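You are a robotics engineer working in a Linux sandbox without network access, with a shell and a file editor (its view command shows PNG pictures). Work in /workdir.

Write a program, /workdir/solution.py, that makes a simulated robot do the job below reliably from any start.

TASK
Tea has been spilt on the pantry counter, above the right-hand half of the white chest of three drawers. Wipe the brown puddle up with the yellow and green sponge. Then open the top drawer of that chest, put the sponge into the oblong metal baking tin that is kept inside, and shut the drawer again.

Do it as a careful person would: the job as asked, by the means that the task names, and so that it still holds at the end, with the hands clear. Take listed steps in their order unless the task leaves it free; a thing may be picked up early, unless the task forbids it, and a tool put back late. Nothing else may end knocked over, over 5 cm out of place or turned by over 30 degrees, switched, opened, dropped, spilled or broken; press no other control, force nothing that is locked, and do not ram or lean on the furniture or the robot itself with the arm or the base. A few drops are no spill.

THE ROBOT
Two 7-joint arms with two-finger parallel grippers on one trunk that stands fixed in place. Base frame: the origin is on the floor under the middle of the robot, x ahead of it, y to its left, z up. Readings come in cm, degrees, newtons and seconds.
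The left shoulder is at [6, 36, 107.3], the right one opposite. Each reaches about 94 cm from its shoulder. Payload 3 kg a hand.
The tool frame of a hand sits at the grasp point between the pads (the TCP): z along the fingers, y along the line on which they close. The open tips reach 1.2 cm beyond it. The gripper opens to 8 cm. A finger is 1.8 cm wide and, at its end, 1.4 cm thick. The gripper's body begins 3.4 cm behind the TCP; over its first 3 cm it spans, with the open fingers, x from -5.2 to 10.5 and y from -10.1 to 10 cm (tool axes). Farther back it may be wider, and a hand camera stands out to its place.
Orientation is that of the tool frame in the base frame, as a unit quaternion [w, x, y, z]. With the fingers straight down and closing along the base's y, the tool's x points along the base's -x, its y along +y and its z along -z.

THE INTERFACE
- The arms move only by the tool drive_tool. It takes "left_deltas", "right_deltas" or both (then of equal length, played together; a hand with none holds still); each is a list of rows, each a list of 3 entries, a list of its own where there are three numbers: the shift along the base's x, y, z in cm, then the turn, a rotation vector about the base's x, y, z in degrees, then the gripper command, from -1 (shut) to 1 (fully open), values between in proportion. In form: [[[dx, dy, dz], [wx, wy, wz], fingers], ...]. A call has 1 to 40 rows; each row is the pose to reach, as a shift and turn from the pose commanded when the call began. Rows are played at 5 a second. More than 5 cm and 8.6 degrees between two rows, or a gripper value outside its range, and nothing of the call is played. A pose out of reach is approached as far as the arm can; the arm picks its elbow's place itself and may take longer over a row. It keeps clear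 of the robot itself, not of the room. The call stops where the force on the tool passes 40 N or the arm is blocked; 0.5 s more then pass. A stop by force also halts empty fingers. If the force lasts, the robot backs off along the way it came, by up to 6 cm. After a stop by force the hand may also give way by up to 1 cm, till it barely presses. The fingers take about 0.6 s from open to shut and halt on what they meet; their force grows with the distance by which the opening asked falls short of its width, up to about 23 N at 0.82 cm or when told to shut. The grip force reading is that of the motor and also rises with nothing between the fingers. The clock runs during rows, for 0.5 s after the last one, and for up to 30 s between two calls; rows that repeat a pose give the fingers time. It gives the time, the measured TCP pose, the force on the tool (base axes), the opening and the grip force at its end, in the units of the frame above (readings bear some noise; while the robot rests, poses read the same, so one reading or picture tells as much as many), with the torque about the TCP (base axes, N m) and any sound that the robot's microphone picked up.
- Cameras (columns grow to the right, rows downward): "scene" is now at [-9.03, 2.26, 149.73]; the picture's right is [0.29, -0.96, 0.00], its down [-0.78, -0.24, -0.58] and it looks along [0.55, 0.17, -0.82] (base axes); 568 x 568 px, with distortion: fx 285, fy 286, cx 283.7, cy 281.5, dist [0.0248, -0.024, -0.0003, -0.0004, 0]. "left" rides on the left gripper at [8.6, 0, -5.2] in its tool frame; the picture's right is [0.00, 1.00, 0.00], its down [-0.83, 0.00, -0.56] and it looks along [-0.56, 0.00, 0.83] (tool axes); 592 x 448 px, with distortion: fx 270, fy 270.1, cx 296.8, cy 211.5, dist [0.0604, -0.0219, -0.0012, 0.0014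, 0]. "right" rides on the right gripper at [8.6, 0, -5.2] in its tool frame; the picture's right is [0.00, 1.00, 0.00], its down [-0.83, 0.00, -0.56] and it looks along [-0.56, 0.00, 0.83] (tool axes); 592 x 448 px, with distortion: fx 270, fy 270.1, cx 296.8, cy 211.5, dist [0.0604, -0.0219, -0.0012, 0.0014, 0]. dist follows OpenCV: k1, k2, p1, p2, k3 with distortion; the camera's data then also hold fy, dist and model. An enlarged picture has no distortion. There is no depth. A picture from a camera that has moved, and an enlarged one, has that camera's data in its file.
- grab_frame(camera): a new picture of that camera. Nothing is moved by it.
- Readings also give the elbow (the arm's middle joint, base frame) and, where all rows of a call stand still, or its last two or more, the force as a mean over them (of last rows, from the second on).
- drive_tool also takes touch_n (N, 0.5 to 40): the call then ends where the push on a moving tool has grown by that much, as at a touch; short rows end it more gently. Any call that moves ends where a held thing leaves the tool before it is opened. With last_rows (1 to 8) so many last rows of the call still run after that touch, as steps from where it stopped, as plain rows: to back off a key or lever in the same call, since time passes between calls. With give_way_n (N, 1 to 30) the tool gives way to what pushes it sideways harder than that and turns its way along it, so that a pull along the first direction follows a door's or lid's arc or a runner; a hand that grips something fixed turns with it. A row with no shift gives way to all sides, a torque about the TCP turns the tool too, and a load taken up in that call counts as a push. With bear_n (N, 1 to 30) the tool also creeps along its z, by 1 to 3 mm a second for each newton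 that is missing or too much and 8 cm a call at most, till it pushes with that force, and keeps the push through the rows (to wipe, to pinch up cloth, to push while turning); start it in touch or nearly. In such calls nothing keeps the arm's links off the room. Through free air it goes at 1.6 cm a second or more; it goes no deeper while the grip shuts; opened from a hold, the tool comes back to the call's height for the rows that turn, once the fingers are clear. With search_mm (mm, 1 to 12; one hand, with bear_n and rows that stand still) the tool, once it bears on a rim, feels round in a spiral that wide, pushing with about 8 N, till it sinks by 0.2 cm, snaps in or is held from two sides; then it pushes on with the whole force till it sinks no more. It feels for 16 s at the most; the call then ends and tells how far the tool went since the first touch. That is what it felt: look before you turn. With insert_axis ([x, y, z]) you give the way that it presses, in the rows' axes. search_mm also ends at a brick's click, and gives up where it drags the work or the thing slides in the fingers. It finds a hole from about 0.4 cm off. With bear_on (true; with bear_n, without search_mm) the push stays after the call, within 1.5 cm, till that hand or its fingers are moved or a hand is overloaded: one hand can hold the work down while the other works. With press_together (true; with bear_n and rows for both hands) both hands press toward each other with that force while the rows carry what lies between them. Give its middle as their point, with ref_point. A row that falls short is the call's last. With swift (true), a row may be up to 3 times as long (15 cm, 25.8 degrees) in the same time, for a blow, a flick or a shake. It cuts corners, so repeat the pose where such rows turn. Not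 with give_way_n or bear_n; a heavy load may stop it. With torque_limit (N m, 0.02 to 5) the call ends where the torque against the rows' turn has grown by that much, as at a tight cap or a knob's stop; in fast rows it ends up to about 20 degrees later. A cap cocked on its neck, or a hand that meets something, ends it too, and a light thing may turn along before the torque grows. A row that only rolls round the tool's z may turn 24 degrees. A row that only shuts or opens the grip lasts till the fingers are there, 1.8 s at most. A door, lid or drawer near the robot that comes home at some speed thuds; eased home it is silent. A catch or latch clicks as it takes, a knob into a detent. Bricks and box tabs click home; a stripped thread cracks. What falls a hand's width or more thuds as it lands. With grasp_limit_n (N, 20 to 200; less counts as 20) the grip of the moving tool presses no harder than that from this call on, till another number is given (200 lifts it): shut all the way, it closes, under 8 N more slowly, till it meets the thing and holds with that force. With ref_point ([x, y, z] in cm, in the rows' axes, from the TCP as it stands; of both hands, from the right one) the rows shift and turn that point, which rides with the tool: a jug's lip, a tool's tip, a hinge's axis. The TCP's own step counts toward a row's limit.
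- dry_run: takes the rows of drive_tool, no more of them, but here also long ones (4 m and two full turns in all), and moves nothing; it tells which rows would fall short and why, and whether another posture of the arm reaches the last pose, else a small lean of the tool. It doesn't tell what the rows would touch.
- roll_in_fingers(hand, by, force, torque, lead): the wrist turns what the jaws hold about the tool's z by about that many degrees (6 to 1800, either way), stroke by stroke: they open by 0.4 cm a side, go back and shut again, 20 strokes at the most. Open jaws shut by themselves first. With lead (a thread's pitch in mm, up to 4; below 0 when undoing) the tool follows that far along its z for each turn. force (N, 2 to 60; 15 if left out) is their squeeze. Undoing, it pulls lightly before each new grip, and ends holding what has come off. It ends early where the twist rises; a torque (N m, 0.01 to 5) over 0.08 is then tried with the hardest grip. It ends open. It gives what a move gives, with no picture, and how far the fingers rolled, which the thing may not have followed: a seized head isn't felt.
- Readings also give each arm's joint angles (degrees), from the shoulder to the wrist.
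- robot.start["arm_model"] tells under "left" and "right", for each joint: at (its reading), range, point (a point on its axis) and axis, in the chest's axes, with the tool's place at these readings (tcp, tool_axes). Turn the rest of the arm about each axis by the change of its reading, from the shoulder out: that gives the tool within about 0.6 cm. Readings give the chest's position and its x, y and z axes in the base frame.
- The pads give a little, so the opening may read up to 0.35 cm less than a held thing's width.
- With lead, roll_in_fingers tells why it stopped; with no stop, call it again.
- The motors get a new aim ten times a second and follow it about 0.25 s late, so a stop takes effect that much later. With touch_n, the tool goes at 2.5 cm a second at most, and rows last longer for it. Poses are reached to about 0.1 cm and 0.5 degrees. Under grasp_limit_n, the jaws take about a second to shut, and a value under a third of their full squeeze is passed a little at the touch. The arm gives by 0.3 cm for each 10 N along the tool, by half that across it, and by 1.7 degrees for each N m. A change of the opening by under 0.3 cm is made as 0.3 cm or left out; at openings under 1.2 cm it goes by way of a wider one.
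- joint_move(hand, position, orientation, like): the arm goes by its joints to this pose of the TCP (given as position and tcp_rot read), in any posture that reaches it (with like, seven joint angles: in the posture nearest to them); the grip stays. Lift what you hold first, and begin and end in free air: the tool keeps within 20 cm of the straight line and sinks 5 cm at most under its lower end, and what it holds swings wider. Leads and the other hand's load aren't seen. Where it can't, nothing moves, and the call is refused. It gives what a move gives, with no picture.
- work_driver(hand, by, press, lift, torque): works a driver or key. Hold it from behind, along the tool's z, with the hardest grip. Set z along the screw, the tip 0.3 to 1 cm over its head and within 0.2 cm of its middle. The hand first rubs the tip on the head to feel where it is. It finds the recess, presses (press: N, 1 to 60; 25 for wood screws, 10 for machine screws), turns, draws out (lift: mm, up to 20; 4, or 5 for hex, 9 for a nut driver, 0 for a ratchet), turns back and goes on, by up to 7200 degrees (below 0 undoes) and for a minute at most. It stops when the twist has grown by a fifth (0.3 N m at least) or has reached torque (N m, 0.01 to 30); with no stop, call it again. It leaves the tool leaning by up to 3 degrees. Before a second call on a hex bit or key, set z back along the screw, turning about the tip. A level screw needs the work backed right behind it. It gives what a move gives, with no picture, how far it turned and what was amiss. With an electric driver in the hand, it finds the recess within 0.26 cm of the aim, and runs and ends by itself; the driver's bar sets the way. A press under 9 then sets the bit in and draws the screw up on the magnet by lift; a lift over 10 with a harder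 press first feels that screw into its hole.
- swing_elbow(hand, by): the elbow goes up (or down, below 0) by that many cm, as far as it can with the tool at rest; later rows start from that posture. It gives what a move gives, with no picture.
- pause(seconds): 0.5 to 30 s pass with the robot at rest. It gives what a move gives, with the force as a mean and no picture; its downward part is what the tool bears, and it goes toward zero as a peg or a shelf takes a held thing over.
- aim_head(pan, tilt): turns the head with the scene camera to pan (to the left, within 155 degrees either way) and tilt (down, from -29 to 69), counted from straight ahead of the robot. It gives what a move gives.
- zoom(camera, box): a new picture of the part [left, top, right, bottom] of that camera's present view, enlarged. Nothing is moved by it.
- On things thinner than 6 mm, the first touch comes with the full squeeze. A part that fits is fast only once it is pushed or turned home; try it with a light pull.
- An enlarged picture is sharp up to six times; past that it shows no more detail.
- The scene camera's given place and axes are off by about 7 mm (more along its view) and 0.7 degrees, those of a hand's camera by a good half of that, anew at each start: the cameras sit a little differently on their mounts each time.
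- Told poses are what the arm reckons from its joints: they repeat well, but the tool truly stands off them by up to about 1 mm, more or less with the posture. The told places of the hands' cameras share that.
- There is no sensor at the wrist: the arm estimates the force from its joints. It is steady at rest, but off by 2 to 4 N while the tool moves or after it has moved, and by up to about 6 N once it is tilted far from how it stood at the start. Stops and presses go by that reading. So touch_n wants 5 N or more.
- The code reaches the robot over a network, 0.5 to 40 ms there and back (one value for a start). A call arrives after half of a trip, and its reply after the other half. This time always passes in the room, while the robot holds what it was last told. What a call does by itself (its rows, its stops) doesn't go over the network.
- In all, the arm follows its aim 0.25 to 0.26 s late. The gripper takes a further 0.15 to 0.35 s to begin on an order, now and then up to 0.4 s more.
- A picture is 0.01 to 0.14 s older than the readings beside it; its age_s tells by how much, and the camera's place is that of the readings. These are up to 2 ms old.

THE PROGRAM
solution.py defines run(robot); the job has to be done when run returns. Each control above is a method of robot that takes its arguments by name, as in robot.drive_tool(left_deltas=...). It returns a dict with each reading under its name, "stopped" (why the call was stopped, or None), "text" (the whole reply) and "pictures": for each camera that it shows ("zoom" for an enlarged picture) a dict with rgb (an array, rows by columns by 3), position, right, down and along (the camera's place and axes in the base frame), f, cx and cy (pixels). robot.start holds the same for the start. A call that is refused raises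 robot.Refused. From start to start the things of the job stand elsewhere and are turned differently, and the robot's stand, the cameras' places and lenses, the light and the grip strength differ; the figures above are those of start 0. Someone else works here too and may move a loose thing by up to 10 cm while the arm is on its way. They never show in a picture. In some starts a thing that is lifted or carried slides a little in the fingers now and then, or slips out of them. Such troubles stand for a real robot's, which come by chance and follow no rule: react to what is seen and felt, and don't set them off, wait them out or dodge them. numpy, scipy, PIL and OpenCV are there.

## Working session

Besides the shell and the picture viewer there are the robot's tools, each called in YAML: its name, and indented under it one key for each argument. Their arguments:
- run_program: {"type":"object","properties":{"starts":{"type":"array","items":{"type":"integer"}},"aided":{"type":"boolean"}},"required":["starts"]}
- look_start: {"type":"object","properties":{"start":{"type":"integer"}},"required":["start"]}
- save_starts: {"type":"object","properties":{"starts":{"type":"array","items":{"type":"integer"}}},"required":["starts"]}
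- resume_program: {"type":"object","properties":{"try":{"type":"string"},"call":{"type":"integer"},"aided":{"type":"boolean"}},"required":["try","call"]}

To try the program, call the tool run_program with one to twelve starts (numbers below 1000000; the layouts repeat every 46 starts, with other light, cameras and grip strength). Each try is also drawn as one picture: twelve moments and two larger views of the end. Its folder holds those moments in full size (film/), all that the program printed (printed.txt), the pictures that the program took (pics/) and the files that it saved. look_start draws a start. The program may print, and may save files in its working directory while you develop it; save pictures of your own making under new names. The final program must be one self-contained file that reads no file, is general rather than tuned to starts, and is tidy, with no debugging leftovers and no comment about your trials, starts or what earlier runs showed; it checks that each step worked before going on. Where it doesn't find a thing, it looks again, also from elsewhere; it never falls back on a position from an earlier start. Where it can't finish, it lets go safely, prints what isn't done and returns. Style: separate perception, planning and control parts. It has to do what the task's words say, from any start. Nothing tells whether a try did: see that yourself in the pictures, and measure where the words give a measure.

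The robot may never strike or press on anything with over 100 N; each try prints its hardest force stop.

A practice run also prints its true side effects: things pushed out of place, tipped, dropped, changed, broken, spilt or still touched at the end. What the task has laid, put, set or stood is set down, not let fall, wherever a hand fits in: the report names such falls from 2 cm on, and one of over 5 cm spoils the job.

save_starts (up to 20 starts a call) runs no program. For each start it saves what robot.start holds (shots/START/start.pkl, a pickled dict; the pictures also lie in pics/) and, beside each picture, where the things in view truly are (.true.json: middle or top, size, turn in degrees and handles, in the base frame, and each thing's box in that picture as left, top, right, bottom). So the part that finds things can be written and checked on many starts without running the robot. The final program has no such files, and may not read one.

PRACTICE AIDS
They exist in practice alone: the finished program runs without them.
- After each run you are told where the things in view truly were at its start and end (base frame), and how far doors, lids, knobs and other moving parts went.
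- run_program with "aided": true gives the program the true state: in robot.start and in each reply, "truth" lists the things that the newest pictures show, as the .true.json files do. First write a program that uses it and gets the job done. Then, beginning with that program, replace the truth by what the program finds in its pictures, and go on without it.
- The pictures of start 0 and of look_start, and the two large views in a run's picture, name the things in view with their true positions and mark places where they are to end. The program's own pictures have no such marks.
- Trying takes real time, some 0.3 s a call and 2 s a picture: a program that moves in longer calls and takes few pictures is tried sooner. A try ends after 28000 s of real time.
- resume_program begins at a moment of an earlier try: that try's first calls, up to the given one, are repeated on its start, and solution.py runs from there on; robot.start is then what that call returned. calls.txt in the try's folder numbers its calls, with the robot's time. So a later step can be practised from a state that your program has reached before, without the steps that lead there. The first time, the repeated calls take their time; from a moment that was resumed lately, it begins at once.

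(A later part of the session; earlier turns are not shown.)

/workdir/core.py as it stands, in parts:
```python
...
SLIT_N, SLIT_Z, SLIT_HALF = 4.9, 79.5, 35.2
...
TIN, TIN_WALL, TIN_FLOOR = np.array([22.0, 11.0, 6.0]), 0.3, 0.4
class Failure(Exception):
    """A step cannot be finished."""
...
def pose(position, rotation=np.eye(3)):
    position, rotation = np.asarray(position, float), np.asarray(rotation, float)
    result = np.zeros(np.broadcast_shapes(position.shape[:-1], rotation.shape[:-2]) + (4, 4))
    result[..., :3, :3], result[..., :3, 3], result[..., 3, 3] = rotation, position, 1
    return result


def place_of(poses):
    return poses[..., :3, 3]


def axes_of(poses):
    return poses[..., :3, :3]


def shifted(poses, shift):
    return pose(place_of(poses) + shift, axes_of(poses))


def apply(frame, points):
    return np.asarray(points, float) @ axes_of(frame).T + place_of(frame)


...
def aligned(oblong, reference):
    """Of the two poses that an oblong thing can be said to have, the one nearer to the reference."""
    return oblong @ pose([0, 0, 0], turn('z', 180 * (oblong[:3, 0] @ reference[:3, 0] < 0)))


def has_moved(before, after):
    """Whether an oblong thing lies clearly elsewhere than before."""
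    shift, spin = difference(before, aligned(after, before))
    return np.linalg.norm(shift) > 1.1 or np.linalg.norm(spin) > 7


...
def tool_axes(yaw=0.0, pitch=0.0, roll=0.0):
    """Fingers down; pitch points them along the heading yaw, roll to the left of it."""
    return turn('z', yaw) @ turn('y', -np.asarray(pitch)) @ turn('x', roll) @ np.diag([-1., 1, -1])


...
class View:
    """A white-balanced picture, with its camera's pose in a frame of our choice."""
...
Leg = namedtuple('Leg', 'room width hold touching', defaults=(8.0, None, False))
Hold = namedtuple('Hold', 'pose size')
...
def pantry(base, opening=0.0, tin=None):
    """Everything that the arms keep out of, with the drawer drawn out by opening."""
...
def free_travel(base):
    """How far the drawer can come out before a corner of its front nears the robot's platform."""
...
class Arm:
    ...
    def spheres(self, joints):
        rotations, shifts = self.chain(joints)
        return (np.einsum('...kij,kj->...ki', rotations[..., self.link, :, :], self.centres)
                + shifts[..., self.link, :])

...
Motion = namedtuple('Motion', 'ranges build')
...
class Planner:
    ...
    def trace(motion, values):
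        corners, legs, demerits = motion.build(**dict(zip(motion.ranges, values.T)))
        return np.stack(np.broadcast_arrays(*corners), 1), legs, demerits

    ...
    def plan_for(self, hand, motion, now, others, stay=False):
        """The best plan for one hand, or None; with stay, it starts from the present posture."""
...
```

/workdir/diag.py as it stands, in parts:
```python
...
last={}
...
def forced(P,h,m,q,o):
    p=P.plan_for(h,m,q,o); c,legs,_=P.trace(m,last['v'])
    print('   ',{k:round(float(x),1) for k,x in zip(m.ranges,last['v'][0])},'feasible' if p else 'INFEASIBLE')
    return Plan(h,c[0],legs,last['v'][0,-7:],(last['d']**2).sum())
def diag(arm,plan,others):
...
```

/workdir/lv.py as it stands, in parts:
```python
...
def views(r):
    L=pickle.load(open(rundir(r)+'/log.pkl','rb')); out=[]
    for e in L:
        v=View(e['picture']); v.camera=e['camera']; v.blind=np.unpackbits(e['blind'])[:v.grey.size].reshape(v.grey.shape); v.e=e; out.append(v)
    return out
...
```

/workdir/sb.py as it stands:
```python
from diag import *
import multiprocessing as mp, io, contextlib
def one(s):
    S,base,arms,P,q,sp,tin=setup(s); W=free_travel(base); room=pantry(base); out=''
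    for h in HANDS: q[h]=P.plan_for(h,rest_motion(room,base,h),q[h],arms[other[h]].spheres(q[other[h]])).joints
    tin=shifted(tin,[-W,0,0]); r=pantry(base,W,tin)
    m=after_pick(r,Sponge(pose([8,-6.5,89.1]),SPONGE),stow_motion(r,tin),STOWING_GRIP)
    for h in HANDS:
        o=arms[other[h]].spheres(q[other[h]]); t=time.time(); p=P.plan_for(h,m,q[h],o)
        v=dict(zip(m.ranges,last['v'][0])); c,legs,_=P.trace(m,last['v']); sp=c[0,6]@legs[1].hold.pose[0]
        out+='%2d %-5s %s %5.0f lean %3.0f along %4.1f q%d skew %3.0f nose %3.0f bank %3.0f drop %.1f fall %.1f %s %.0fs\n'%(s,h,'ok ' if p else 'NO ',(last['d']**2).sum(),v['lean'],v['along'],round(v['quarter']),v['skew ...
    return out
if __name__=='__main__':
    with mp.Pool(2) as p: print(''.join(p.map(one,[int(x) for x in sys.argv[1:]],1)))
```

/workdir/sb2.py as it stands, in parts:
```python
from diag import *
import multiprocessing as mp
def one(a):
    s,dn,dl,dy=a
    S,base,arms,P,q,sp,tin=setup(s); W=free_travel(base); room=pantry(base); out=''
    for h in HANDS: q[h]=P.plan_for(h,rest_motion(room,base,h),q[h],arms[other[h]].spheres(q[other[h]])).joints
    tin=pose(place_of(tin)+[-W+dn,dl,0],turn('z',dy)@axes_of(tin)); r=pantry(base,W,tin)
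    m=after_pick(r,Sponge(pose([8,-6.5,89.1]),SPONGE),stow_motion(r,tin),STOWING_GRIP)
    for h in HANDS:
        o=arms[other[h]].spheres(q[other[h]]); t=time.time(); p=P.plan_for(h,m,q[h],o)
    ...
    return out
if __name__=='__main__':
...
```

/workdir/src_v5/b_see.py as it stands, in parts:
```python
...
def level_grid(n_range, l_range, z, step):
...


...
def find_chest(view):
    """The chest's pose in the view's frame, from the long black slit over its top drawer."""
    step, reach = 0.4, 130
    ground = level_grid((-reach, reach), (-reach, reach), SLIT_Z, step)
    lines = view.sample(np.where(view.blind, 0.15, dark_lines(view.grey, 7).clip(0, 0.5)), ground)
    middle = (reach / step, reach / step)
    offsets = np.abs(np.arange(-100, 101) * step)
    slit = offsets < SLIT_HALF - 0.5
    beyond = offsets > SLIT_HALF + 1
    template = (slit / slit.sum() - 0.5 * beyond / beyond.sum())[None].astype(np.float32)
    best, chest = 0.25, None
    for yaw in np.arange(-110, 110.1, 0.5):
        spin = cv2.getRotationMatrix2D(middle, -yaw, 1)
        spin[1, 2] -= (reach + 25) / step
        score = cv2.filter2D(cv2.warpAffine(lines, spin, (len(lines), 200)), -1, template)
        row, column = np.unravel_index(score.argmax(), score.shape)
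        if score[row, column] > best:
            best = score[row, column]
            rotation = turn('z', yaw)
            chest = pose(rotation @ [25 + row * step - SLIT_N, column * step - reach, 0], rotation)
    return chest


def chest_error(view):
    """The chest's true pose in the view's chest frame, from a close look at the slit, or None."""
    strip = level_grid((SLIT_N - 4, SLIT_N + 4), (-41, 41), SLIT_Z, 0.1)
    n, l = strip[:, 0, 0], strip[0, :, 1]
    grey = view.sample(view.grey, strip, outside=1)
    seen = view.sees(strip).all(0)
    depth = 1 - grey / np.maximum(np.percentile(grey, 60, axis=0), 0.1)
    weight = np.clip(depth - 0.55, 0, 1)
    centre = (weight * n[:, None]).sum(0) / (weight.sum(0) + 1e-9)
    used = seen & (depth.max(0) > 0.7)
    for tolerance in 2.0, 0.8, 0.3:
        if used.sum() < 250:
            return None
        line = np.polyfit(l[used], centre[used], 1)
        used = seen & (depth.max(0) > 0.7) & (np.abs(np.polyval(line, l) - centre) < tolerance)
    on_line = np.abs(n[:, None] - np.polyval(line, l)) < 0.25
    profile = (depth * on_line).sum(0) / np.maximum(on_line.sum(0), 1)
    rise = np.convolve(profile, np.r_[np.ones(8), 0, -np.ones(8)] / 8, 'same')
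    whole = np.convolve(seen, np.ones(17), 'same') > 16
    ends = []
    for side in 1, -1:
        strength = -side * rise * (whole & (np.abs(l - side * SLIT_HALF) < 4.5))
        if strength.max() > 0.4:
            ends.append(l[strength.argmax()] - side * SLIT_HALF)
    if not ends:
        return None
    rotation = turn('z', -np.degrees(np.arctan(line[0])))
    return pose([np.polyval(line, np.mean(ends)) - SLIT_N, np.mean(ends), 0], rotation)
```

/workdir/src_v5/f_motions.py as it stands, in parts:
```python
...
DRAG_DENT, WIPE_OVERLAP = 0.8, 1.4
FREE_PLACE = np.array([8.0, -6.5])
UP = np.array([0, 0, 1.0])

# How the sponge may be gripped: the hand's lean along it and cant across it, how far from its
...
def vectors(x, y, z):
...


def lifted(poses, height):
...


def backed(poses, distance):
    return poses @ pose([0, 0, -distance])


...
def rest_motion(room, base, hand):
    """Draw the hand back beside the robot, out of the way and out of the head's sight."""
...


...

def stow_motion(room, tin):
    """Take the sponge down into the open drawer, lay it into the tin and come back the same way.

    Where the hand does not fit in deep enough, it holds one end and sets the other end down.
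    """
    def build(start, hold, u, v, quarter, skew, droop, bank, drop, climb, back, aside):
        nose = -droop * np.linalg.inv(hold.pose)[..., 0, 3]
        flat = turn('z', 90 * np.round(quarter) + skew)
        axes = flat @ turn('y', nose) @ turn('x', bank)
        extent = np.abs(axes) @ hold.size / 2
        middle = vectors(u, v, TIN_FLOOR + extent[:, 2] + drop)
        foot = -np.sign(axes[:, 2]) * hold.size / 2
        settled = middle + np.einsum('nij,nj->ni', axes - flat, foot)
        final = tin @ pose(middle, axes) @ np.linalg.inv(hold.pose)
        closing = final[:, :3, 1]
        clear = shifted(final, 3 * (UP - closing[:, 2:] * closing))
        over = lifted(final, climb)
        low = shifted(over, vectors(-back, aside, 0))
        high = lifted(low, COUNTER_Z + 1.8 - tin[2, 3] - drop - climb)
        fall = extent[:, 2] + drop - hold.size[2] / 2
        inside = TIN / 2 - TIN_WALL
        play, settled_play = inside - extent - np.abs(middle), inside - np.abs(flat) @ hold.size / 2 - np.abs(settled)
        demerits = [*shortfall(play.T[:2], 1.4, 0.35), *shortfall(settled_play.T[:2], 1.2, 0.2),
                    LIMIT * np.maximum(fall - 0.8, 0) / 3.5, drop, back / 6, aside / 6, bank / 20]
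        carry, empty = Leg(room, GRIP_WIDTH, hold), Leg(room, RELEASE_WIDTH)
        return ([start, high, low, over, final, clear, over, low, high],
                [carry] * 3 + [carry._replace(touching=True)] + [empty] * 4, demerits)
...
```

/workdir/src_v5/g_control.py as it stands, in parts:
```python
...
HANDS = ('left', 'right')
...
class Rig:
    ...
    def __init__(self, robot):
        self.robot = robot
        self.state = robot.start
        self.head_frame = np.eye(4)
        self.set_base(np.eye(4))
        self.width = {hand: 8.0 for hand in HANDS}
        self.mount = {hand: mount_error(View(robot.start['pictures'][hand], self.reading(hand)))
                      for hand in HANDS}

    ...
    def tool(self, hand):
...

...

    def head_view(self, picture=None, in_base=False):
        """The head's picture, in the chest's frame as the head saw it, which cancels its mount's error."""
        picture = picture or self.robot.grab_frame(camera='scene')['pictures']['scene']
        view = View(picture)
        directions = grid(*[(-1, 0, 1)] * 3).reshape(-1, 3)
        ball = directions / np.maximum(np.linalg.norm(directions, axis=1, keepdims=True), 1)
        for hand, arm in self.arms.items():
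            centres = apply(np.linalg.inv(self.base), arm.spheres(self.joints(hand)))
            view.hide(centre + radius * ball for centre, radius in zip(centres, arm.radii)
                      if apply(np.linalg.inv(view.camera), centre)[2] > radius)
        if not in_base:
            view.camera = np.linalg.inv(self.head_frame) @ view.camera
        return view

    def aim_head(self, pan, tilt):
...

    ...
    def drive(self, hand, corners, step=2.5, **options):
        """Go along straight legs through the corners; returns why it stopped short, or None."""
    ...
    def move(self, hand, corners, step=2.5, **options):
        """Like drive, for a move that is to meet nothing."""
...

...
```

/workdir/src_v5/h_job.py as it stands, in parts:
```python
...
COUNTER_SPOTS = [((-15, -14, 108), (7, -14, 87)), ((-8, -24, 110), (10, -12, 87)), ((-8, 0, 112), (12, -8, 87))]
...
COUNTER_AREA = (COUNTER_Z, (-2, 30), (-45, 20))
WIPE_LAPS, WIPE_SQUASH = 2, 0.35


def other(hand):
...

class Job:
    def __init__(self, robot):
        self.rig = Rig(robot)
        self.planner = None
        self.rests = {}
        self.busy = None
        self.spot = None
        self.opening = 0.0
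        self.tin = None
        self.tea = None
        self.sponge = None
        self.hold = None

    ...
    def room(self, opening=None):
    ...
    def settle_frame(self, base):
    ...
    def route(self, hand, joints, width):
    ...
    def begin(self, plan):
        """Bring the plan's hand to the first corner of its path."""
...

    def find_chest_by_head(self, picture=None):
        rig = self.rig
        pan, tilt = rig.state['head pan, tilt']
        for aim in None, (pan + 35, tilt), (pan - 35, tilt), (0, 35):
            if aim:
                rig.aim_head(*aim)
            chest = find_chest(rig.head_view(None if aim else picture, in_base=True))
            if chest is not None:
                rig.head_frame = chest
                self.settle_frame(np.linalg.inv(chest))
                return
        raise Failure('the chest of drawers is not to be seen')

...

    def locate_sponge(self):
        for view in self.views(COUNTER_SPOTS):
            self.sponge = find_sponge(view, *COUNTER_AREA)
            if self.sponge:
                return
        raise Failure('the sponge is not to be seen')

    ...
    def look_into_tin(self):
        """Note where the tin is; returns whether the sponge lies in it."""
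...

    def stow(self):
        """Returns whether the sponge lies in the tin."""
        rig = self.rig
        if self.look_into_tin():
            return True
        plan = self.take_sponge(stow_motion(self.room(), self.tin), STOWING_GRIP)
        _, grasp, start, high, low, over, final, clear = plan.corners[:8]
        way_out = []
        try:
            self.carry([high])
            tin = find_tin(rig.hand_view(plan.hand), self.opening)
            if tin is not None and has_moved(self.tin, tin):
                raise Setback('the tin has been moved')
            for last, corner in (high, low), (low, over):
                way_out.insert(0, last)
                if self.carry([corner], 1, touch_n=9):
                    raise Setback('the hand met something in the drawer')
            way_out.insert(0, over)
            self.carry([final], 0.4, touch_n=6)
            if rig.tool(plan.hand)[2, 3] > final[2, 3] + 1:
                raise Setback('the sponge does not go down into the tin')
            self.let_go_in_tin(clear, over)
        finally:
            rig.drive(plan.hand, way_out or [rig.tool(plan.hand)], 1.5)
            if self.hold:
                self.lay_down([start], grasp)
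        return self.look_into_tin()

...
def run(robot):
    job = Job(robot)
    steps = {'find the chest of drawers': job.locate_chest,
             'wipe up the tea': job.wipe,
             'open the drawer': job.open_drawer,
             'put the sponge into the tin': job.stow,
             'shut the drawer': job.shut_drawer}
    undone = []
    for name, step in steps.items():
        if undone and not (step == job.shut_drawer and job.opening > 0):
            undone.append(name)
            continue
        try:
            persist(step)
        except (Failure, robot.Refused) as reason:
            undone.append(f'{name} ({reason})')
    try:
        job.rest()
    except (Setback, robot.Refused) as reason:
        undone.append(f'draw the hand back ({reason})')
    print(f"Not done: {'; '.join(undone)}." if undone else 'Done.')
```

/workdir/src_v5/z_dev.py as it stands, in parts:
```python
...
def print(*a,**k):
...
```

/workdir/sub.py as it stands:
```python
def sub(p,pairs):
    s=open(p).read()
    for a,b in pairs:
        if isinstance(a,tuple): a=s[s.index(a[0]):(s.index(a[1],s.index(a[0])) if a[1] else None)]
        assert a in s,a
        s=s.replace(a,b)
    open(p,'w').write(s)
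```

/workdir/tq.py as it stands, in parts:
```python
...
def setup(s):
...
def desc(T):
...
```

```bash
cd /workdir && export OMP_NUM_THREADS=1 && python3 - <<'E'
from sub import sub
sub('src/b_see.py',[
('''    """The chest's pose in the view's frame, from the long black slit over its top drawer."""''',
 '''    """How clearly the long black slit over the chest's top drawer shows, and the chest's pose."""'''),
("    best, chest = 0.25, None\n","    best, chest = 0, None\n"),
("    return chest\n\n\ndef chest_error","    return best, chest\n\n\ndef chest_error"),
("strip = level_grid((SLIT_N - 4, SLIT_N + 4), (-41, 41), SLIT_Z, 0.1)","strip = level_grid((SLIT_N - 4, SLIT_N + 4), (-56, 56), SLIT_Z, 0.1)"),
(("    rise = np.convolve(profile","    if not ends:"),
'''    dark = cv2.medianBlur((seen & (profile > 0.5)).astype(np.uint8)[None], 7)[0]
    runs = np.flatnonzero(np.diff(np.r_[0, dark, 0])).reshape(-1, 2)
    right, left = max(runs, key=np.ptp, default=(0, 0))
    ends = [l[end] - side * SLIT_HALF for side, end in ((-1, right), (1, left))
            if left - right > 250 and seen[max(end - 10, 0):end + 10].sum() == 20]
'''),
])
E
python3 build.py && cat > ce.py <<'E'
from lv import *
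import multiprocessing as mp, re
def one(d):
    try: V=views(d[5:])
    except Exception as e: return ''
    heads=[v for v in V if v.e['caller']=='find_chest_by_head']; hands=[v for v in V if v.e['caller']=='views']
    if not heads or len(hands)<2: return ''
    final=hands[1].e['base']; out=d[5:]+' '
    for v in heads:
        s,c=find_chest(v); e=final@c; out+='| %.2f (%4.1f %5.1f %4.1f) '%(s,e[0,3],e[1,3],np.degrees(np.arctan2(e[1,0],e[0,0])))
    v=hands[1]; cam=v.camera.copy()
    for sh in (0,0),(2.5,12),(-2.5,-12):
        v.camera=shifted(cam,[*sh,0]); e=chest_error(v)
        out+='| None ' if e is None else '| %5.2f %5.2f '%(e[0,3]-sh[0],e[1,3]-sh[1])
    return out+'\n'
if __name__=='__main__':
    with mp.Pool(2) as p: print(''.join(p.map(one,sorted(glob.glob('runs/02[3-9]_*')+glob.glob('runs/03*_*')),1)))
E
time python3 ce.py
```

```text
023_start13 | 0.49 ( 0.0  -0.6  0.6) | 0.49 ( 0.0  -1.0  0.6) | -0.00  0.10 | -0.00  0.10 |  0.00  0.10 
023_start14 | 0.49 ( 0.8  -1.0 -1.1) | 0.49 ( 0.9  -1.3 -0.6) | -0.00  0.20 | -0.02  0.00 |  0.00  0.20 
023_start19 | 0.49 ( 1.5  -0.5 -0.5) | 0.49 ( 1.5  -0.9 -0.5) | -0.00  0.00 | -0.02  0.00 |  0.02  0.00 
023_start28 | 0.49 ( 1.4   0.5  0.4) | 0.49 ( 1.4   0.5  0.4) | -0.00  0.10 | -0.01  0.10 |  0.00  0.10 
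023_start29 | 0.39 (-0.1  -0.8  0.0) | 0.49 (-0.7  -1.7 -0.5) | -0.00  0.00 | -0.00  0.00 |  0.01  0.00 
023_start4 | 0.49 (-0.6  -0.4 -1.4) | 0.49 (-0.6  -0.8 -1.4) | -0.00 -0.10 | -0.01  0.00 |  0.01  0.00 
024_start17 | 0.49 (-1.6  -1.4 -0.7) | 0.49 (-2.0  -1.4 -0.7) |  0.01  0.00 |  0.00  0.00 |  0.01  0.00 
024_start18 | 0.49 (-1.1   0.0 -0.6) | 0.49 (-1.1   0.0 -0.6) |  0.00 -0.10 | -0.00  0.00 |  0.01  0.00 
024_start21 | 0.48 ( 1.6   0.0  0.4) | 0.48 ( 1.4  -0.0 -0.1) |  0.00  0.10 | -0.02  0.10 |  0.00  0.10 
024_start22 | 0.49 ( 1.0   0.4  0.5) | 0.49 ( 1.0   0.4  0.5) | -0.00  0.00 | -0.00  0.10 |  0.01  0.00 
024_start23 | 0.49 (-1.9   0.4  0.3) | 0.49 (-1.9   0.4  0.3) |  0.00  0.10 |  0.00  0.10 |  0.01  0.10 
024_start5 | 0.48 ( 0.8  -1.2  1.0) | 0.48 (-0.3  -0.5  0.5) |  0.00  0.10 | -0.00  0.10 |  0.00  0.10 
024_start65 | 0.49 (-0.5   0.4  0.3) | 0.49 (-0.5   0.8  0.3) |  0.00  0.10 |  0.00  0.10 |  0.01  0.10 
024_start75 | 0.49 ( 1.9  -0.3  0.8) | 0.48 ( 1.8  -1.5  1.3) | -0.01  0.20 | -0.02  0.20 |  0.00  0.20 
025_start16 | 0.46 ( 0.5  -0.1 -0.9) | 0.46 ( 0.8  -0.1 -1.4) | -0.00 -0.10 | -0.01 -0.10 |  0.00 -0.10 
025_start25 | 0.49 ( 0.2  -0.8  0.1) | 0.49 ( 0.2  -1.2  0.1) | -0.00  0.10 | -0.00  0.10 |  0.00  0.10 
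025_start26 | 0.48 ( 0.7  -0.7 -0.0) | 0.49 ( 0.7  -0.7 -0.0) | -0.01  0.00 | -0.02  0.10 |  0.02  0.10 
025_start27 | 0.48 ( 0.2  -0.5 -0.9) | 0.49 ( 0.4  -1.2 -0.4) | -0.00  0.10 | -0.01  0.10 |  0.00  0.10 
025_start30 | 0.47 (-0.8   1.9 -0.4) | 0.49 (-0.8   0.7 -0.4) |  0.01  0.00 |  0.00  0.00 |  0.01  0.00 
025_start31 | 0.49 ( 0.4  -0.1 -0.4) | 0.49 ( 0.5  -0.2 -0.9) |  0.00  0.00 |  0.00  0.00 |  0.01  0.00 
025_start32 | 0.45 ( 0.8   0.9  0.1) | 0.49 ( 1.0  -0.8 -0.4) |  0.00  0.00 | -0.00  0.00 |  0.00  0.00 
025_start33 | 0.49 (-0.5   2.4 -0.5) | 0.49 (-0.1   2.4 -0.5) |  0.01  0.00 |  0.00  0.10 |  0.01  0.00 
026_start146 | 0.49 (-1.2  -0.3 -0.0) | 0.47 (-1.4  -0.9 -1.0) |  0.01 -0.10 |  0.01  0.00 |  0.01  0.00 
026_start239 | 0.48 ( 1.6   0.1  0.2) | 0.48 ( 1.3   0.8 -0.3) | -0.00  0.00 | -0.01  0.10 |  0.00  0.00 
026_start330 | 0.49 ( 1.2   0.7  0.6) | 0.49 ( 1.2   0.3  0.6) |  0.00  0.10 | -0.02  0.20 |  0.01  0.10 
026_start421 | 0.49 ( 3.0  -0.5 -0.8) | 0.48 ( 3.2  -0.4 -0.3) | -0.01  0.00 | -0.01  0.00 | -0.00  0.00 
026_start513 | 0.48 ( 0.1  -0.3 -1.1) | 0.49 ( 0.1  -0.3 -1.1) | -0.00 -0.10 | -0.01  0.00 | -0.00  0.00 
026_start611 | 0.49 ( 1.4   0.3 -0.9) | 0.49 ( 1.3   0.8 -0.4) |  0.02  0.10 |  0.01  0.10 |  0.03  0.10 
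028_start0 | 0.49 ( 1.4   1.7 -0.5) | 0.43 ( 1.8  -0.3 -0.5) | -0.01  0.00 | -0.02  0.00 |  0.01  0.00 
028_start10 | 0.49 ( 0.9   0.7 -0.4) | 0.48 ( 1.3  -0.1 -0.4) | -0.00  0.00 | -0.01  0.10 |  0.01  0.10 
029_start3 | 0.49 (-0.2  -0.1 -0.5) | 0.49 ( 0.0   0.2 -1.0) |  0.00 -0.10 | -0.00  0.00 |  0.00  0.00 
031_start3 | 0.49 (-0.2  -0.1 -0.5) | 0.49 ( 0.0  -0.2 -1.0) |  0.00 -0.10 |  0.00 -0.10 |  0.00 -0.10 
032_start146 | 0.49 (-1.2  -0.2  0.0) | 0.46 (-1.5  -0.7 -0.5) |  0.01  0.00 |  0.01  0.10 |  0.01  0.10 
032_start239 | 0.48 ( 1.6   0.1  0.2) | 0.49 ( 1.3   0.8 -0.3) | -0.00  0.00 | -0.02  0.00 |  0.00  0.00 
032_start330 | 0.49 ( 1.2   0.7  0.6) | 0.49 ( 1.2  -0.5  0.6) |  0.00  0.00 | -0.02  0.10 |  0.01  0.10 
032_start421 | 0.49 ( 3.0  -0.4 -0.8) | 0.48 ( 3.3  -0.3 -0.3) | -0.01  0.00 | -0.01  0.00 | -0.01  0.10 
032_start513 | 0.48 ( 0.1  -0.3 -1.2) | 0.49 ( 0.3  -0.2 -0.7) | -0.02  0.00 | -0.02  0.00 | -0.02  0.00 
032_start611 | 0.49 ( 1.4   0.2 -0.9) | 0.49 ( 1.4   0.2 -0.9) | -0.06  0.00 | -0.06  0.00 | -0.06  0.00 
033_start611 | 0.49 ( 1.4   0.2 -0.8) | 0.49 ( 1.5   0.6 -0.8) | -0.02  0.00 | -0.03  0.00 | -0.02  0.00 
034_start611 | 0.49 ( 1.4   0.2 -0.8) | 0.49 ( 1.4   0.6 -0.8) | -0.00  0.00 | -0.01  0.00 |  0.00  0.00 
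035_start146 | 0.49 (-1.2  -0.3  0.0) | 0.49 (-1.5   0.4 -0.5) |  0.00  0.00 | -0.00  0.00 |  0.00  0.00 
035_start657 | 0.43 (-0.9   2.2  0.0) | 0.49 (-0.9   1.8  0.0) |  0.04  0.00 |  0.04  0.00 |  0.05  0.00 
035_start709 | 0.49 ( 1.5  -0.3  0.1) | 0.49 ( 1.5  -0.3  0.1) | -0.00  0.00 | -0.02  0.10 |  0.01  0.10 
035_start756 | 0.49 (-0.4   0.0 -0.2) | 0.49 (-0.4   0.8 -0.2) |  0.00  0.00 | -0.01  0.10 |  0.01  0.10 
035_start782 | 0.49 ( 0.4   8.7 -0.4) | 0.41 ( 0.8  -3.7  0.1) | -0.00  8.50 | -0.00  8.60 |  0.00  8.60 
035_start832 | 0.49 ( 0.4  -1.4  0.9) | 0.49 ( 0.2  -1.3  1.4) | -0.00  0.10 | -0.01  0.20 |  0.00  0.10 

real	1m38.282s
user	3m9.326s
sys	0m2.462s
```

```bash
cd /workdir && export OMP_NUM_THREADS=1 && python3 - <<'E'
from sub import sub
sub('src/g_control.py',[
("        self.head_frame = np.eye(4)\n",""),
(("    def head_view(self","        directions = grid"),
'''    def head_view(self):
        """The head's picture, in the robot's base frame."""
        view = View(self.robot.grab_frame(camera='scene')['pictures']['scene'])
'''),
('''        if not in_base:
            view.camera = np.linalg.inv(self.head_frame) @ view.camera
''',''),
])
sub('src/h_job.py',[
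(("    def find_chest_by_head(self","    def locate_sponge(self"),
'''    def sight_chest(self):
        """Fix the chest's frame roughly by the head, and draw both hands back."""
        rig = self.rig
        pan, tilt = rig.state['head pan, tilt']
        aims = [(0, 35), (pan - 35, tilt), (pan + 35, tilt)]
        clearness, chest = find_chest(rig.head_view())
        while clearness < SLIT_PARTLY_SEEN:
            if not aims:
                raise Failure('the chest of drawers is not to be seen')
            rig.aim_head(*aims.pop())
            clearness, chest = find_chest(rig.head_view())
        self.settle_frame(np.linalg.inv(chest))
        for hand in HANDS:
            self.rests[hand] = self.begin(self.plan(rest_motion(self.room(), rig.base, hand), [hand])).joints
            self.busy = None
        if clearness < SLIT_WHOLLY_SEEN:
            x, y, z = apply(chest, [0, 0, SLIT_Z]) - rig.robot.start['pictures']['scene']['position']
            rig.aim_head(np.degrees(np.arctan2(y, x)), np.degrees(np.arctan2(-z, np.hypot(x, y))))
            clearness_now, chest = find_chest(rig.head_view())
            if clearness_now > clearness:
                self.settle_frame(np.linalg.inv(chest))
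        return True

    def measure_chest(self):
        """Correct the chest's frame by a hand's camera; returns whether little was left to correct."""
        for view in self.views(COUNTER_SPOTS):
            error = chest_error(view)
            if error is not None:
                self.settle_frame(np.linalg.inv(error) @ self.rig.base)
                if np.abs(place_of(error)).max() > 3.5:
                    self.spot = None
                return self.spot is not None
        raise Failure('the chest of drawers cannot be made out from close by')

'''),
("WIPE_LAPS, WIPE_SQUASH = 2, 0.35\n","SLIT_PARTLY_SEEN, SLIT_WHOLLY_SEEN = 0.25, 0.47\nWIPE_LAPS, WIPE_SQUASH = 2, 0.35\n"),
("    steps = {'find the chest of drawers': job.locate_chest,\n","    steps = {'find the chest of drawers': job.sight_chest,\n             'measure where it stands': job.measure_chest,\n"),
("        self.tin = None\n        self.tea = None\n","        self.tin = None\n        self.tin_drawn = False\n        self.tea = None\n"),
('''    def stow(self):
        """Returns whether the sponge lies in the tin."""
        rig = self.rig
        if self.look_into_tin():
            return True
''','''    def draw_tin(self):
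        """Bring a tin that reaches far back under the counter a little nearer, if there is room to."""
        rig, before = self.rig, self.tin
        plan = self.plan(tin_motion(self.room(), self.room(self.opening), self.tin))
        if plan is None:
            return
        high, over, inside, hooked, drawn, *_ = self.begin(plan).corners
        try:
            rig.move(plan.hand, [over, inside], 1, touch_n=8)
            rig.drive(plan.hand, [hooked, drawn], 0.4, touch_n=10)
        finally:
            clear = shifted(rig.tool(plan.hand), (place_of(inside) - place_of(hooked)) / 2)
            rig.drive(plan.hand, [clear, lifted(clear, 4), high], 1.5)
            self.look_into_tin()
            self.tin_drawn = has_moved(before, self.tin)

    def stow(self):
        """Returns whether the sponge lies in the tin."""
        rig = self.rig
        if self.look_into_tin():
            return True
        if abs(self.tin[0, 0]) > 0.8 and not self.tin_drawn:
            self.draw_tin()
'''),
])
sub('src/f_motions.py',[
("FREE_PLACE = np.array([8.0, -6.5])\n","FREE_PLACE = np.array([8.0, -6.5])\nTIN_SHIFT, TIN_CORNER_L = 3.7, -15.0\n"),
("def stow_motion(room, tin):",'''def tin_motion(room, room_without_tin, tin):
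    """Hook shut fingers into the front left corner of a tin that lies lengthwise, and draw it along."""
    tin = aligned(tin, np.eye(4))
    outward = np.array([-1, 1, 0])
    corner = outward * (TIN / 2 - TIN_WALL) + (TIN[2] - 1.5) * UP
    aside = np.clip(TIN_CORNER_L - apply(tin, corner)[1], 1, 0.75 * TIN_SHIFT)
    pull = [-np.sqrt(TIN_SHIFT ** 2 - aside ** 2), aside, 0]

    def build(heading, pitch, roll, back):
        axes = tool_axes(heading, pitch, roll)
        reach = np.abs(axes_of(tin).T @ axes) @ [0.9, 1.4, 0]
        hooked = backed(pose(apply(tin, corner - outward * reach), axes), 1.2)
        inside = shifted(hooked, -2 * axes_of(tin) @ outward)
        high = shifted(inside, vectors(-back, 0, 20))
        drawn = shifted(hooked, pull)
        load = Hold(np.linalg.inv(hooked) @ lifted(tin, TIN[2] / 2), TIN)
        legs = [Leg(room, 0)] * 2 + [Leg(room, 0, touching=True), Leg(room_without_tin, 0, load, True)]
        return ([high, lifted(inside, 4), inside, hooked, drawn, lifted(drawn, 4), high],
                legs + [Leg(room_without_tin, 0)] * 2, [heading / 30, pitch / 12, roll / 8, back / 6])
    return Motion(dict(heading=(-100, 100), pitch=(-20, 30), roll=(-20, 20), back=(0, 12)), build)


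def stow_motion(room, tin):'''),
("back / 6, aside / 6, bank / 20]","back / 6, aside / 6, bank / 8]"),
])
E
python3 build.py && cat > st.py <<'E'
from diag import *
import multiprocessing as mp
def one(s):
    S,base,arms,P,q,sp,tin=setup(s); W=free_travel(base); room=pantry(base); out=''
    for h in HANDS: q[h]=P.plan_for(h,rest_motion(room,base,h),q[h],arms[other[h]].spheres(q[other[h]])).joints
    tin=shifted(tin,[-W,0,0]); r=pantry(base,W,tin)
    m=tin_motion(r,pantry(base,W),tin); out+='%d tin %s yaw %.0f\n'%(s,tin[:2,3].round(1),np.degrees(np.arctan(tin[1,0]/tin[0,0])))
    for h in HANDS:
        o=arms[other[h]].spheres(q[other[h]]); t=time.time(); p=P.plan_for(h,m,q[h],o)
        c,legs,_=P.trace(m,last['v'])
        out+='   %-5s %s %5.0f %s pull %s route %s %.0fs\n'%(h,'ok ' if p else 'NO ',(last['d']**2).sum(),desc(c[0,3]),(c[0,4,:2,3]-c[0,3,:2,3]).round(1),p and P.route(h,q[h],p.joints,Leg(r,8),o) is not None,time.time()-t)
    return out
if __name__=='__main__':
    with mp.Pool(2) as p: print(''.join(p.map(one,[int(x) for x in sys.argv[1:]],1)))
E
time python3 st.py 4 6 13 19 20 24 28 29
```

```text
4 tin [  6.4 -22.6] yaw -12
   left  ok     64 (-2.3 -17.3 67.1) z=(0.13 0.20 -0.97) head -1 pull [-3.6  1. ] route True 4s
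   right ok     57 (-2.1 -17.4 67.1) z=(0.14 0.21 -0.97) head 11 pull [-3.6  1. ] route True 3s
6 tin [ -0.2 -23.4] yaw 4
   left  ok      9 (-9.6 -20.2 67.1) z=(0.06 -0.23 -0.97) head -39 pull [-2.4  2.8] route True 4s
   right ok      2 (-10.1 -20.2 67.1) z=(-0.06 -0.11 -0.99) head -0 pull [-2.4  2.8] route True 3s
13 tin [  6.9 -24.5] yaw 4
   left  ok     29 (-3.1 -21.2 67.1) z=(0.13 -0.19 -0.97) head 1 pull [-2.4  2.8] route True 4s
   right ok     28 (-3.1 -21.2 67.1) z=(0.14 -0.18 -0.97) head -0 pull [-2.4  2.8] route True 3s
19 tin [  0.2 -26.3] yaw -1
   left  ok     23 (-9.1 -21.3 67.0) z=(0.11 -0.35 -0.93) head 86 pull [-2.4  2.8] route True 4s
   right ok      7 (-8.9 -22.3 67.1) z=(0.12 -0.14 -0.98) head -51 pull [-2.4  2.8] route True 2s
20 tin [ -0.5 -25.6] yaw 13
   left  ok     49 (-10.3 -23.4 67.0) z=(0.10 -0.42 -0.90) head -39 pull [-2.4  2.8] route True 4s
   right ok     17 (-10.3 -23.7 67.1) z=(0.03 -0.23 -0.97) head -51 pull [-2.4  2.8] route True 3s
24 tin [ -0.2 -22.6] yaw 9
   left  ok      8 (-9.8 -20.2 67.1) z=(0.05 -0.22 -0.97) head -36 pull [-2.4  2.8] route True 4s
   right ok      2 (-9.8 -20.4 67.1) z=(-0.00 -0.11 -0.99) head -24 pull [-2.4  2.8] route True 3s
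28 tin [ -0.  -20.9] yaw -5
   left  ok      4 (-9.0 -16.4 67.1) z=(0.03 -0.10 -0.99) head -33 pull [-3.6  1. ] route True 4s
   right ok      2 (-8.9 -16.5 67.1) z=(-0.01 -0.03 -1.00) head 26 pull [-3.6  1. ] route True 2s
29 tin [  1.7 -24.7] yaw -6
   left  ok      3 (-7.7 -19.8 67.1) z=(0.02 -0.11 -0.99) head -4 pull [-2.4  2.8] route True 2s
   right ok      2 (-7.6 -19.9 67.1) z=(0.02 -0.09 -1.00) head -0 pull [-2.4  2.8] route True 2s

real	0m29.093s
user	0m50.927s
sys	0m2.025s
```

```bash
cd /workdir && export OMP_NUM_THREADS=1 && python3 - <<'E'
from diag import *
for s,h in (4,'right'),(13,'right'),(20,'right'):
    S,base,arms,P,q,sp,tin=setup(s); W=free_travel(base); room=pantry(base)
    for k in HANDS: q[k]=P.plan_for(k,rest_motion(room,base,k),q[k],arms[other[k]].spheres(q[other[k]])).joints
    tin=shifted(tin,[-W,0,0]); r=pantry(base,W,tin); m=tin_motion(r,pantry(base,W),tin); o=arms[other[h]].spheres(q[other[h]])
    p=forced(P,h,m,q[h],o); print(s,p.cost); diag(arms[h],p,o)
E
```

```text
    {'heading': 10.9, 'pitch': 10.1, 'roll': 9.1, 'back': 5.6} feasible
4 57.56359920105294
    leg 0 (-0.5 -19.8 71.1) z=(0.14 0.19 -0.97) head 11 fing 2.9 hand 2.2 0.4 0.7 5.1 3.7 0.5 load inf arm 1.4(14) slack 29(j2) str 68.0
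    leg 1 (-0.5 -19.8 67.1) z=(0.14 0.19 -0.97) head 11 fing 1.2 hand 1.9 0.5 1.2 5.4 2.7 0.5 load inf arm 0.9(14) slack 22(j2) str 69.1
    leg 2 (-2.1 -17.4 67.1) z=(0.14 0.19 -0.97) head 11 fing inf hand 1.5 0.8 3.4 5.4 2.7 0.8 load inf arm 0.9(14) slack 22(j2) str 69.1
    leg 3 (-5.6 -16.4 67.1) z=(0.14 0.19 -0.97) head 11 fing 3.3 hand 4.6 3.1 5.3 3.8 0.4 2.4 load 1.5 arm 2.4(14) slack 27(j2) str 67.2
    leg 4 (-5.6 -16.4 71.1) z=(0.14 0.19 -0.97) head 11 fing 3.3 hand 4.7 4.1 5.9 3.8 0.4 3.2 load inf arm 3.1(12) slack 34(j2) str 63.7
    leg 5 (-6.1 -19.8 87.1) z=(0.14 0.19 -0.97) head 11 fing 5.3 hand 4.9 4.4 3.6 3.9 0.3 3.2 load inf arm 6.2(14) slack 40(j2) str 62.5
    {'heading': 0.8, 'pitch': 7.9, 'roll': -11.0, 'back': 4.6} feasible
13 28.550473726272724
    leg 0 (-1.0 -23.1 71.1) z=(0.14 -0.19 -0.97) head 1 fing 2.4 hand 1.1 1.7 1.0 5.5 3.7 0.9 load inf arm 1.8(14) slack 27(j2) str 66.9
    leg 1 (-1.0 -23.1 67.1) z=(0.14 -0.19 -0.97) head 1 fing 0.4 hand 1.1 1.7 1.6 5.5 4.0 0.9 load inf arm 1.3(14) slack 22(j2) str 68.0
    leg 2 (-3.2 -21.2 67.1) z=(0.14 -0.19 -0.97) head 1 fing inf hand 1.1 1.7 3.0 5.7 3.0 1.3 load inf arm 1.3(14) slack 22(j2) str 68.0
    leg 3 (-5.6 -18.4 67.1) z=(0.14 -0.19 -0.97) head 1 fing 4.1 hand 1.9 3.6 4.4 3.8 0.5 3.2 load 1.5 arm 1.1(12) slack 26(j2) str 65.7
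    leg 4 (-5.6 -18.4 71.1) z=(0.14 -0.19 -0.97) head 1 fing 4.1 hand 1.9 3.6 5.0 3.8 0.5 3.2 load inf arm 1.1(12) slack 31(j2) str 63.0
    leg 5 (-5.6 -23.1 87.1) z=(0.14 -0.19 -0.97) head 1 fing 5.6 hand 4.3 5.5 3.6 4.0 0.5 3.2 load inf arm 4.8(11) slack 36(j2) str 61.8
    {'heading': -50.6, 'pitch': 11.4, 'roll': -6.8, 'back': 0.6} feasible
20 16.48475496431265
    leg 0 (-7.9 -25.2 71.1) z=(0.03 -0.23 -0.97) head -51 fing 2.4 hand 1.5 1.2 3.9 8.0 6.4 3.2 load inf arm 6.4(14) slack 25(j2) str 65.4
    leg 1 (-7.9 -25.2 67.1) z=(0.03 -0.23 -0.97) head -51 fing 0.9 hand 1.5 1.2 3.2 5.7 3.3 3.2 load inf arm 5.6(12) slack 20(j2) str 66.5
    leg 2 (-10.3 -23.7 67.1) z=(0.03 -0.23 -0.97) head -51 fing inf hand 1.5 1.4 3.2 5.7 3.1 3.2 load inf arm 3.9(12) slack 20(j2) str 66.5
    leg 3 (-12.7 -20.9 67.1) z=(0.03 -0.23 -0.97) head -51 fing 4.1 hand 2.3 1.5 5.4 5.7 2.4 3.2 load 0.0 arm 2.5(12) slack 24(j2) str 63.9
    leg 4 (-12.7 -20.9 71.1) z=(0.03 -0.23 -0.97) head -51 fing 4.1 hand 2.3 1.5 8.0 5.7 2.4 3.2 load inf arm 2.5(12) slack 28(j2) str 60.8
    leg 5 (-8.5 -25.2 87.1) z=(0.03 -0.23 -0.97) head -51 fing 7.2 hand 2.3 1.6 6.3 6.4 3.5 3.2 load inf arm 6.0(12) slack 33(j2) str 62.7
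```

```bash
cd /workdir && for s in 657 832; do grep -n -A16 "plan .* pull_handle [0-9]" runs/035_start$s/trace.txt | cut -c1-210 | tail -22; grep -A9 "hook_front [0-9]" runs/035_start$s/trace.txt | cut -c1-200; echo; done
```

```text
49:plan left pull_handle 0.6 in 1s (-4.9 -19.8 71.4|0.97 -0.09 -0.25|-95) (0.9 -20.4 70.0|0.97 -0.09 -0.25|-95) (-21.7 -20.4 70.0|0.97 -0.09 -0.25|-95) (-25.5 -20.0 71.0|0.97 -0.09 -0.25|-95)
50-  #39 follow left [[65, 72, -30, 82, -62, 56, 54]]
51-  #40 109s l (-4.9 -19.9 71.5|0.96 -0.09 -0.25|-95) w2.2/0.0 F[-2, -2, 2] q[64, 72, -28, 82, -64, 57, 54]  
52-  #41 111s l (-2.5 -20.0 70.8|0.97 -0.09 -0.24|-95) w2.2/0.0 F[-2, -2, 2] q[62, 74, -29, 80, -64, 56, 55] {'touch_n': 8} 
53-  #42 114s l (0.9 -20.5 70.0|0.97 -0.09 -0.24|-95) w2.2/0.0 F[-1, -2, 2] q[59, 77, -30, 76, -65, 54, 54] {'touch_n': 6} stopped in row 15 (left hand): the force on the tool changed by as muc
54-  #43 115s l (0.4 -20.4 70.1|0.97 -0.09 -0.24|-95) w2.2/0.0 F[-1, -3, 2] q[59, 76, -30, 77, -65, 54, 54]  
55-  #44 117s l (0.4 -20.4 70.1|0.97 -0.09 -0.24|-95) w1.8/0.0 F[-1, -3, 1] q[59, 76, -30, 77, -65, 54, 54] {'give_way_n': 5} 
56-  #45 119s l (0.4 -20.4 70.1|0.97 -0.09 -0.24|-95) w1.3/0.1 F[-1, -3, 1] q[59, 76, -30, 77, -65, 54, 54] {'give_way_n': 5} 
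57-  #46 121s l (0.4 -20.4 70.2|0.97 -0.09 -0.24|-95) w1.1/21.6 F[0, -3, 4] q[59, 76, -30, 77, -65, 54, 54] {'give_way_n': 5} 
58-  #47 130s l (-21.4 -20.4 70.2|0.97 -0.08 -0.23|-95) w1.1/20.9 F[12, -5, 4] q[73, 76, -21, 72, -56, 73, 52] {'touch_n': 34} 
59-  #48 131s l (-22.0 -20.4 70.2|0.97 -0.08 -0.24|-95) w1.1/21.1 F[12, -5, 5] q[73, 76, -20, 72, -55, 73, 52] {'touch_n': 10} 
60-  #49 134s l (-22.0 -20.4 70.2|0.97 -0.08 -0.24|-95) w2.2/0.0 F[0, -2, 2] q[73, 75, -21, 72, -55, 73, 52]  
61-  #50 135s l (-26.7 -20.0 71.1|0.96 -0.09 -0.25|-95) w2.2/0.0 F[-1, -2, 2] q[76, 75, -19, 71, -54, 77, 51]  
62-plan left views 0.4 in 0s (-15.2 -20.1 95.7|-0.13 0.00 -0.99|-1) (-15.2 -20.1 95.7|-0.13 0.00 -0.99|-1)
63-  #53 follow left [[76, 61, -20, 73, -46, 64, 59], [48, 29, -16, 95, 17, 59, 69]]
64-  #54 142s l (-15.1 -20.1 95.7|-0.13 0.01 -0.99|-1) w8.0/0.0 F[1, -2, -1] q[47, 29, -14, 95, 16, 59, 70]  
65-  view 8 #55 left views

49:plan left pull_handle 0.6 in 1s (-4.9 -19.9 71.4|0.97 -0.09 -0.25|-95) (0.9 -20.4 70.0|0.97 -0.09 -0.25|-95) (-21.5 -20.4 70.0|0.97 -0.09 -0.25|-95) (-25.3 -20.0 71.0|0.97 -0.09 -0.25|-95)
50-  #39 follow left [[66, 73, -31, 82, -61, 56, 54]]
51-  #40 118s l (-4.9 -19.9 71.4|0.97 -0.09 -0.25|-95) w2.2/0.0 F[0, 1, -2] q[66, 73, -31, 82, -60, 55, 54]  
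52-  #41 120s l (-2.5 -20.1 70.9|0.96 -0.09 -0.25|-95) w2.2/0.0 F[-1, 3, -1] q[64, 75, -32, 81, -61, 54, 54] {'touch_n': 8} 
53-  #42 123s l (0.9 -20.3 69.9|0.97 -0.08 -0.25|-94) w2.2/0.0 F[-3, 1, -1] q[60, 78, -33, 77, -61, 52, 53] {'touch_n': 6} stopped in row 14 (left hand): the force on the tool changed by as muc
54-  #43 124s l (0.5 -20.3 70.1|0.97 -0.08 -0.25|-94) w2.2/0.0 F[-2, 0, 1] q[61, 77, -33, 77, -61, 52, 53]  
55-  #44 126s l (0.5 -20.3 70.1|0.97 -0.08 -0.25|-94) w1.8/0.1 F[-2, 0, 1] q[61, 77, -33, 77, -61, 52, 53] {'give_way_n': 5} 
56-  #45 127s l (0.5 -20.3 70.1|0.97 -0.08 -0.25|-94) w1.3/0.1 F[-2, 0, 1] q[61, 77, -33, 77, -61, 52, 53] {'give_way_n': 5} 
57-  #46 129s l (0.5 -20.3 70.1|0.96 -0.08 -0.25|-95) w1.1/44.0 F[-2, 3, 3] q[61, 77, -33, 78, -61, 52, 53] {'give_way_n': 5} 
58-  #47 139s l (-21.3 -20.3 70.1|0.96 -0.08 -0.26|-94) w1.1/44.1 F[9, 3, 1] q[75, 75, -24, 74, -52, 70, 51] {'touch_n': 34} 
59-  #48 140s l (-21.8 -20.3 70.1|0.96 -0.08 -0.25|-95) w1.1/44.4 F[11, 2, 1] q[75, 76, -23, 73, -52, 71, 51] {'touch_n': 10} 
60-  #49 142s l (-21.8 -20.3 70.1|0.96 -0.09 -0.25|-95) w2.2/0.0 F[0, 1, -1] q[75, 76, -23, 74, -52, 71, 51]  
61-  #50 143s l (-26.4 -20.0 71.1|0.97 -0.09 -0.24|-95) w2.2/0.2 F[0, 0, -1] q[78, 76, -22, 71, -51, 76, 50]  
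62-plan left views 0.4 in 0s (-15.2 -20.1 95.7|-0.13 0.00 -0.99|-1) (-15.2 -20.1 95.7|-0.13 0.00 -0.99|-1)
63-  #53 follow left [[78, 62, -23, 73, -43, 64, 58], [51, 30, -19, 95, 19, 59, 68]]
64-  #54 150s l (-15.1 -20.1 95.7|-0.14 0.00 -0.99|-1) w8.0/0.1 F[-3, 0, 0] q[50, 29, -18, 96, 19, 59, 68]  
65-  view 8 #55 left views
```

```bash
cd /workdir && export OMP_NUM_THREADS=1 && python3 - <<'E'
from sub import sub
sub('src/f_motions.py',[
("    pull = [-np.sqrt(TIN_SHIFT ** 2 - aside ** 2), aside, 0]\n","    most = np.sqrt(TIN_SHIFT ** 2 - aside ** 2)\n"),
("    def build(heading, pitch, roll, back):","    def build(heading, pitch, roll, back, forward):"),
("inside = shifted(hooked, -2 * axes_of(tin) @ outward)","inside = shifted(hooked, -1.3 * axes_of(tin) @ outward)"),
("drawn = shifted(hooked, pull)","drawn = shifted(hooked, vectors(-forward, aside, 0))"),
(("        return ([high, lifted(inside, 4)","def stow_motion"),
'''        return ([high, lifted(inside, 4), inside, hooked, drawn, lifted(drawn, 4), high],
                legs + [Leg(room_without_tin, 0)] * 2, [heading / 30, pitch / 12, roll / 8, back / 6, most - forward])
    return Motion(dict(heading=(-100, 100), pitch=(-20, 30), roll=(-20, 20), back=(0, 12), forward=(1, most)), build)


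'''),
])
E
python3 build.py; sed -i 's/W=free_travel(base);/W=free_travel(base); W-=0.8*(W<25);/' st.py sb.py sb2.py; time python3 st.py 4 6 13 19 20 24 28 29; grep -n "def setup" -A14 tq.py
```

```text
4 tin [  7.2 -22.6] yaw -12
   left  ok     12 (-1.6 -17.2 67.1) z=(0.21 0.11 -0.97) head -2 pull [-1.9  1. ] route True 3s
   right ok     12 (-1.6 -17.2 67.1) z=(0.22 0.09 -0.97) head -1 pull [-1.8  1. ] route True 4s
6 tin [ -0.2 -23.4] yaw 4
   left  ok      8 (-10.1 -20.1 67.1) z=(-0.07 -0.20 -0.98) head 3 pull [-2.2  2.8] route True 4s
   right ok      1 (-10.1 -20.4 67.1) z=(-0.00 -0.02 -1.00) head -0 pull [-2.   2.8] route True 2s
13 tin [  7.7 -24.5] yaw 4
   left  ok     16 (-2.4 -21.3 67.1) z=(0.17 -0.11 -0.98) head -1 pull [-1.   2.8] route True 3s
   right ok     16 (-2.4 -21.3 67.1) z=(0.17 -0.12 -0.98) head 0 pull [-1.2  2.8] route True 4s
19 tin [  0.2 -26.3] yaw -1
   left  ok     18 (-8.8 -22.0 67.0) z=(0.08 -0.32 -0.95) head -52 pull [-1.3  2.8] route True 4s
   right ok      5 (-8.8 -22.3 67.1) z=(0.03 -0.17 -0.98) head -42 pull [-2.1  2.8] route True 3s
20 tin [ -0.5 -25.6] yaw 13
   left  ok     34 (-10.5 -23.1 67.0) z=(0.03 -0.36 -0.93) head -70 pull [-1.4  2.8] route True 4s
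   right ok     14 (-10.2 -23.7 67.1) z=(0.01 -0.17 -0.99) head -52 pull [-2.2  2.8] route True 2s
24 tin [ -0.2 -22.6] yaw 9
   left  ok      8 (-10.3 -20.1 67.1) z=(-0.08 -0.19 -0.98) head 11 pull [-2.1  2.8] route True 4s
   right ok      1 (-10.2 -20.5 67.1) z=(-0.01 -0.01 -1.00) head -0 pull [-1.9  2.8] route True 2s
28 tin [ -0.  -20.9] yaw -5
   left  ok      4 (-9.4 -16.2 67.1) z=(-0.04 -0.05 -1.00) head -3 pull [-2.9  1. ] route True 4s
   right ok      1 (-9.3 -16.4 67.1) z=(-0.04 0.01 -1.00) head 0 pull [-3.  1.] route True 2s
29 tin [  1.7 -24.7] yaw -6
   left  ok      3 (-7.7 -19.8 67.1) z=(0.03 -0.05 -1.00) head -6 pull [-2.3  2.8] route True 2s
   right ok      1 (-7.6 -20.0 67.1) z=(0.03 0.00 -1.00) head -2 pull [-2.4  2.8] route True 2s

3:def setup(s):
4-    S=load(s); T,C=truth(s); base=np.linalg.inv(C)
5-    arms={h:Arm(S,h,base) for h in HANDS}; P=Planner(arms); q={h:np.array(S[h+'_joint angles']) for h in HANDS}
6-    c=apply(base,T['sponge']['corners']); e=[c[1]-c[0],c[2]-c[1]]; e=max(e,key=lambda v:np.linalg.norm(v[:2]))
7-    sp=Sponge(pose(apply(base,T['sponge']['centre']),turn('z',np.degrees(np.arctan2(e[1],e[0])))),SPONGE)
8-    t=T.get('loaf pan'); tin=None
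9-    if t: tin=base@pose([*t['centre'][:2],61.4],turn('z',t['yaw']+90))
10-    return S,base,arms,P,q,sp,tin
11-def desc(T):
12-    R=T[:3,:3]; x=-R[:,0]; z=R[:,2]
13-    return '(%.1f %.1f %.1f) z=(%.2f %.2f %.2f) head %.0f'%(*T[:3,3],*z,np.degrees(np.arctan2(x[1],x[0])))
14-other={'left':'right','right':'left'}
15-if __name__=='__main__':
16-  for s in map(int,sys.argv[2:]):
17-    S,base,arms,P,q,sp,tin=setup(s); room=pantry(base); W=free_travel(base); rooms=lambda o:pantry(base,o)
real	0m26.821s
user	0m47.707s
sys	0m2.052s
```

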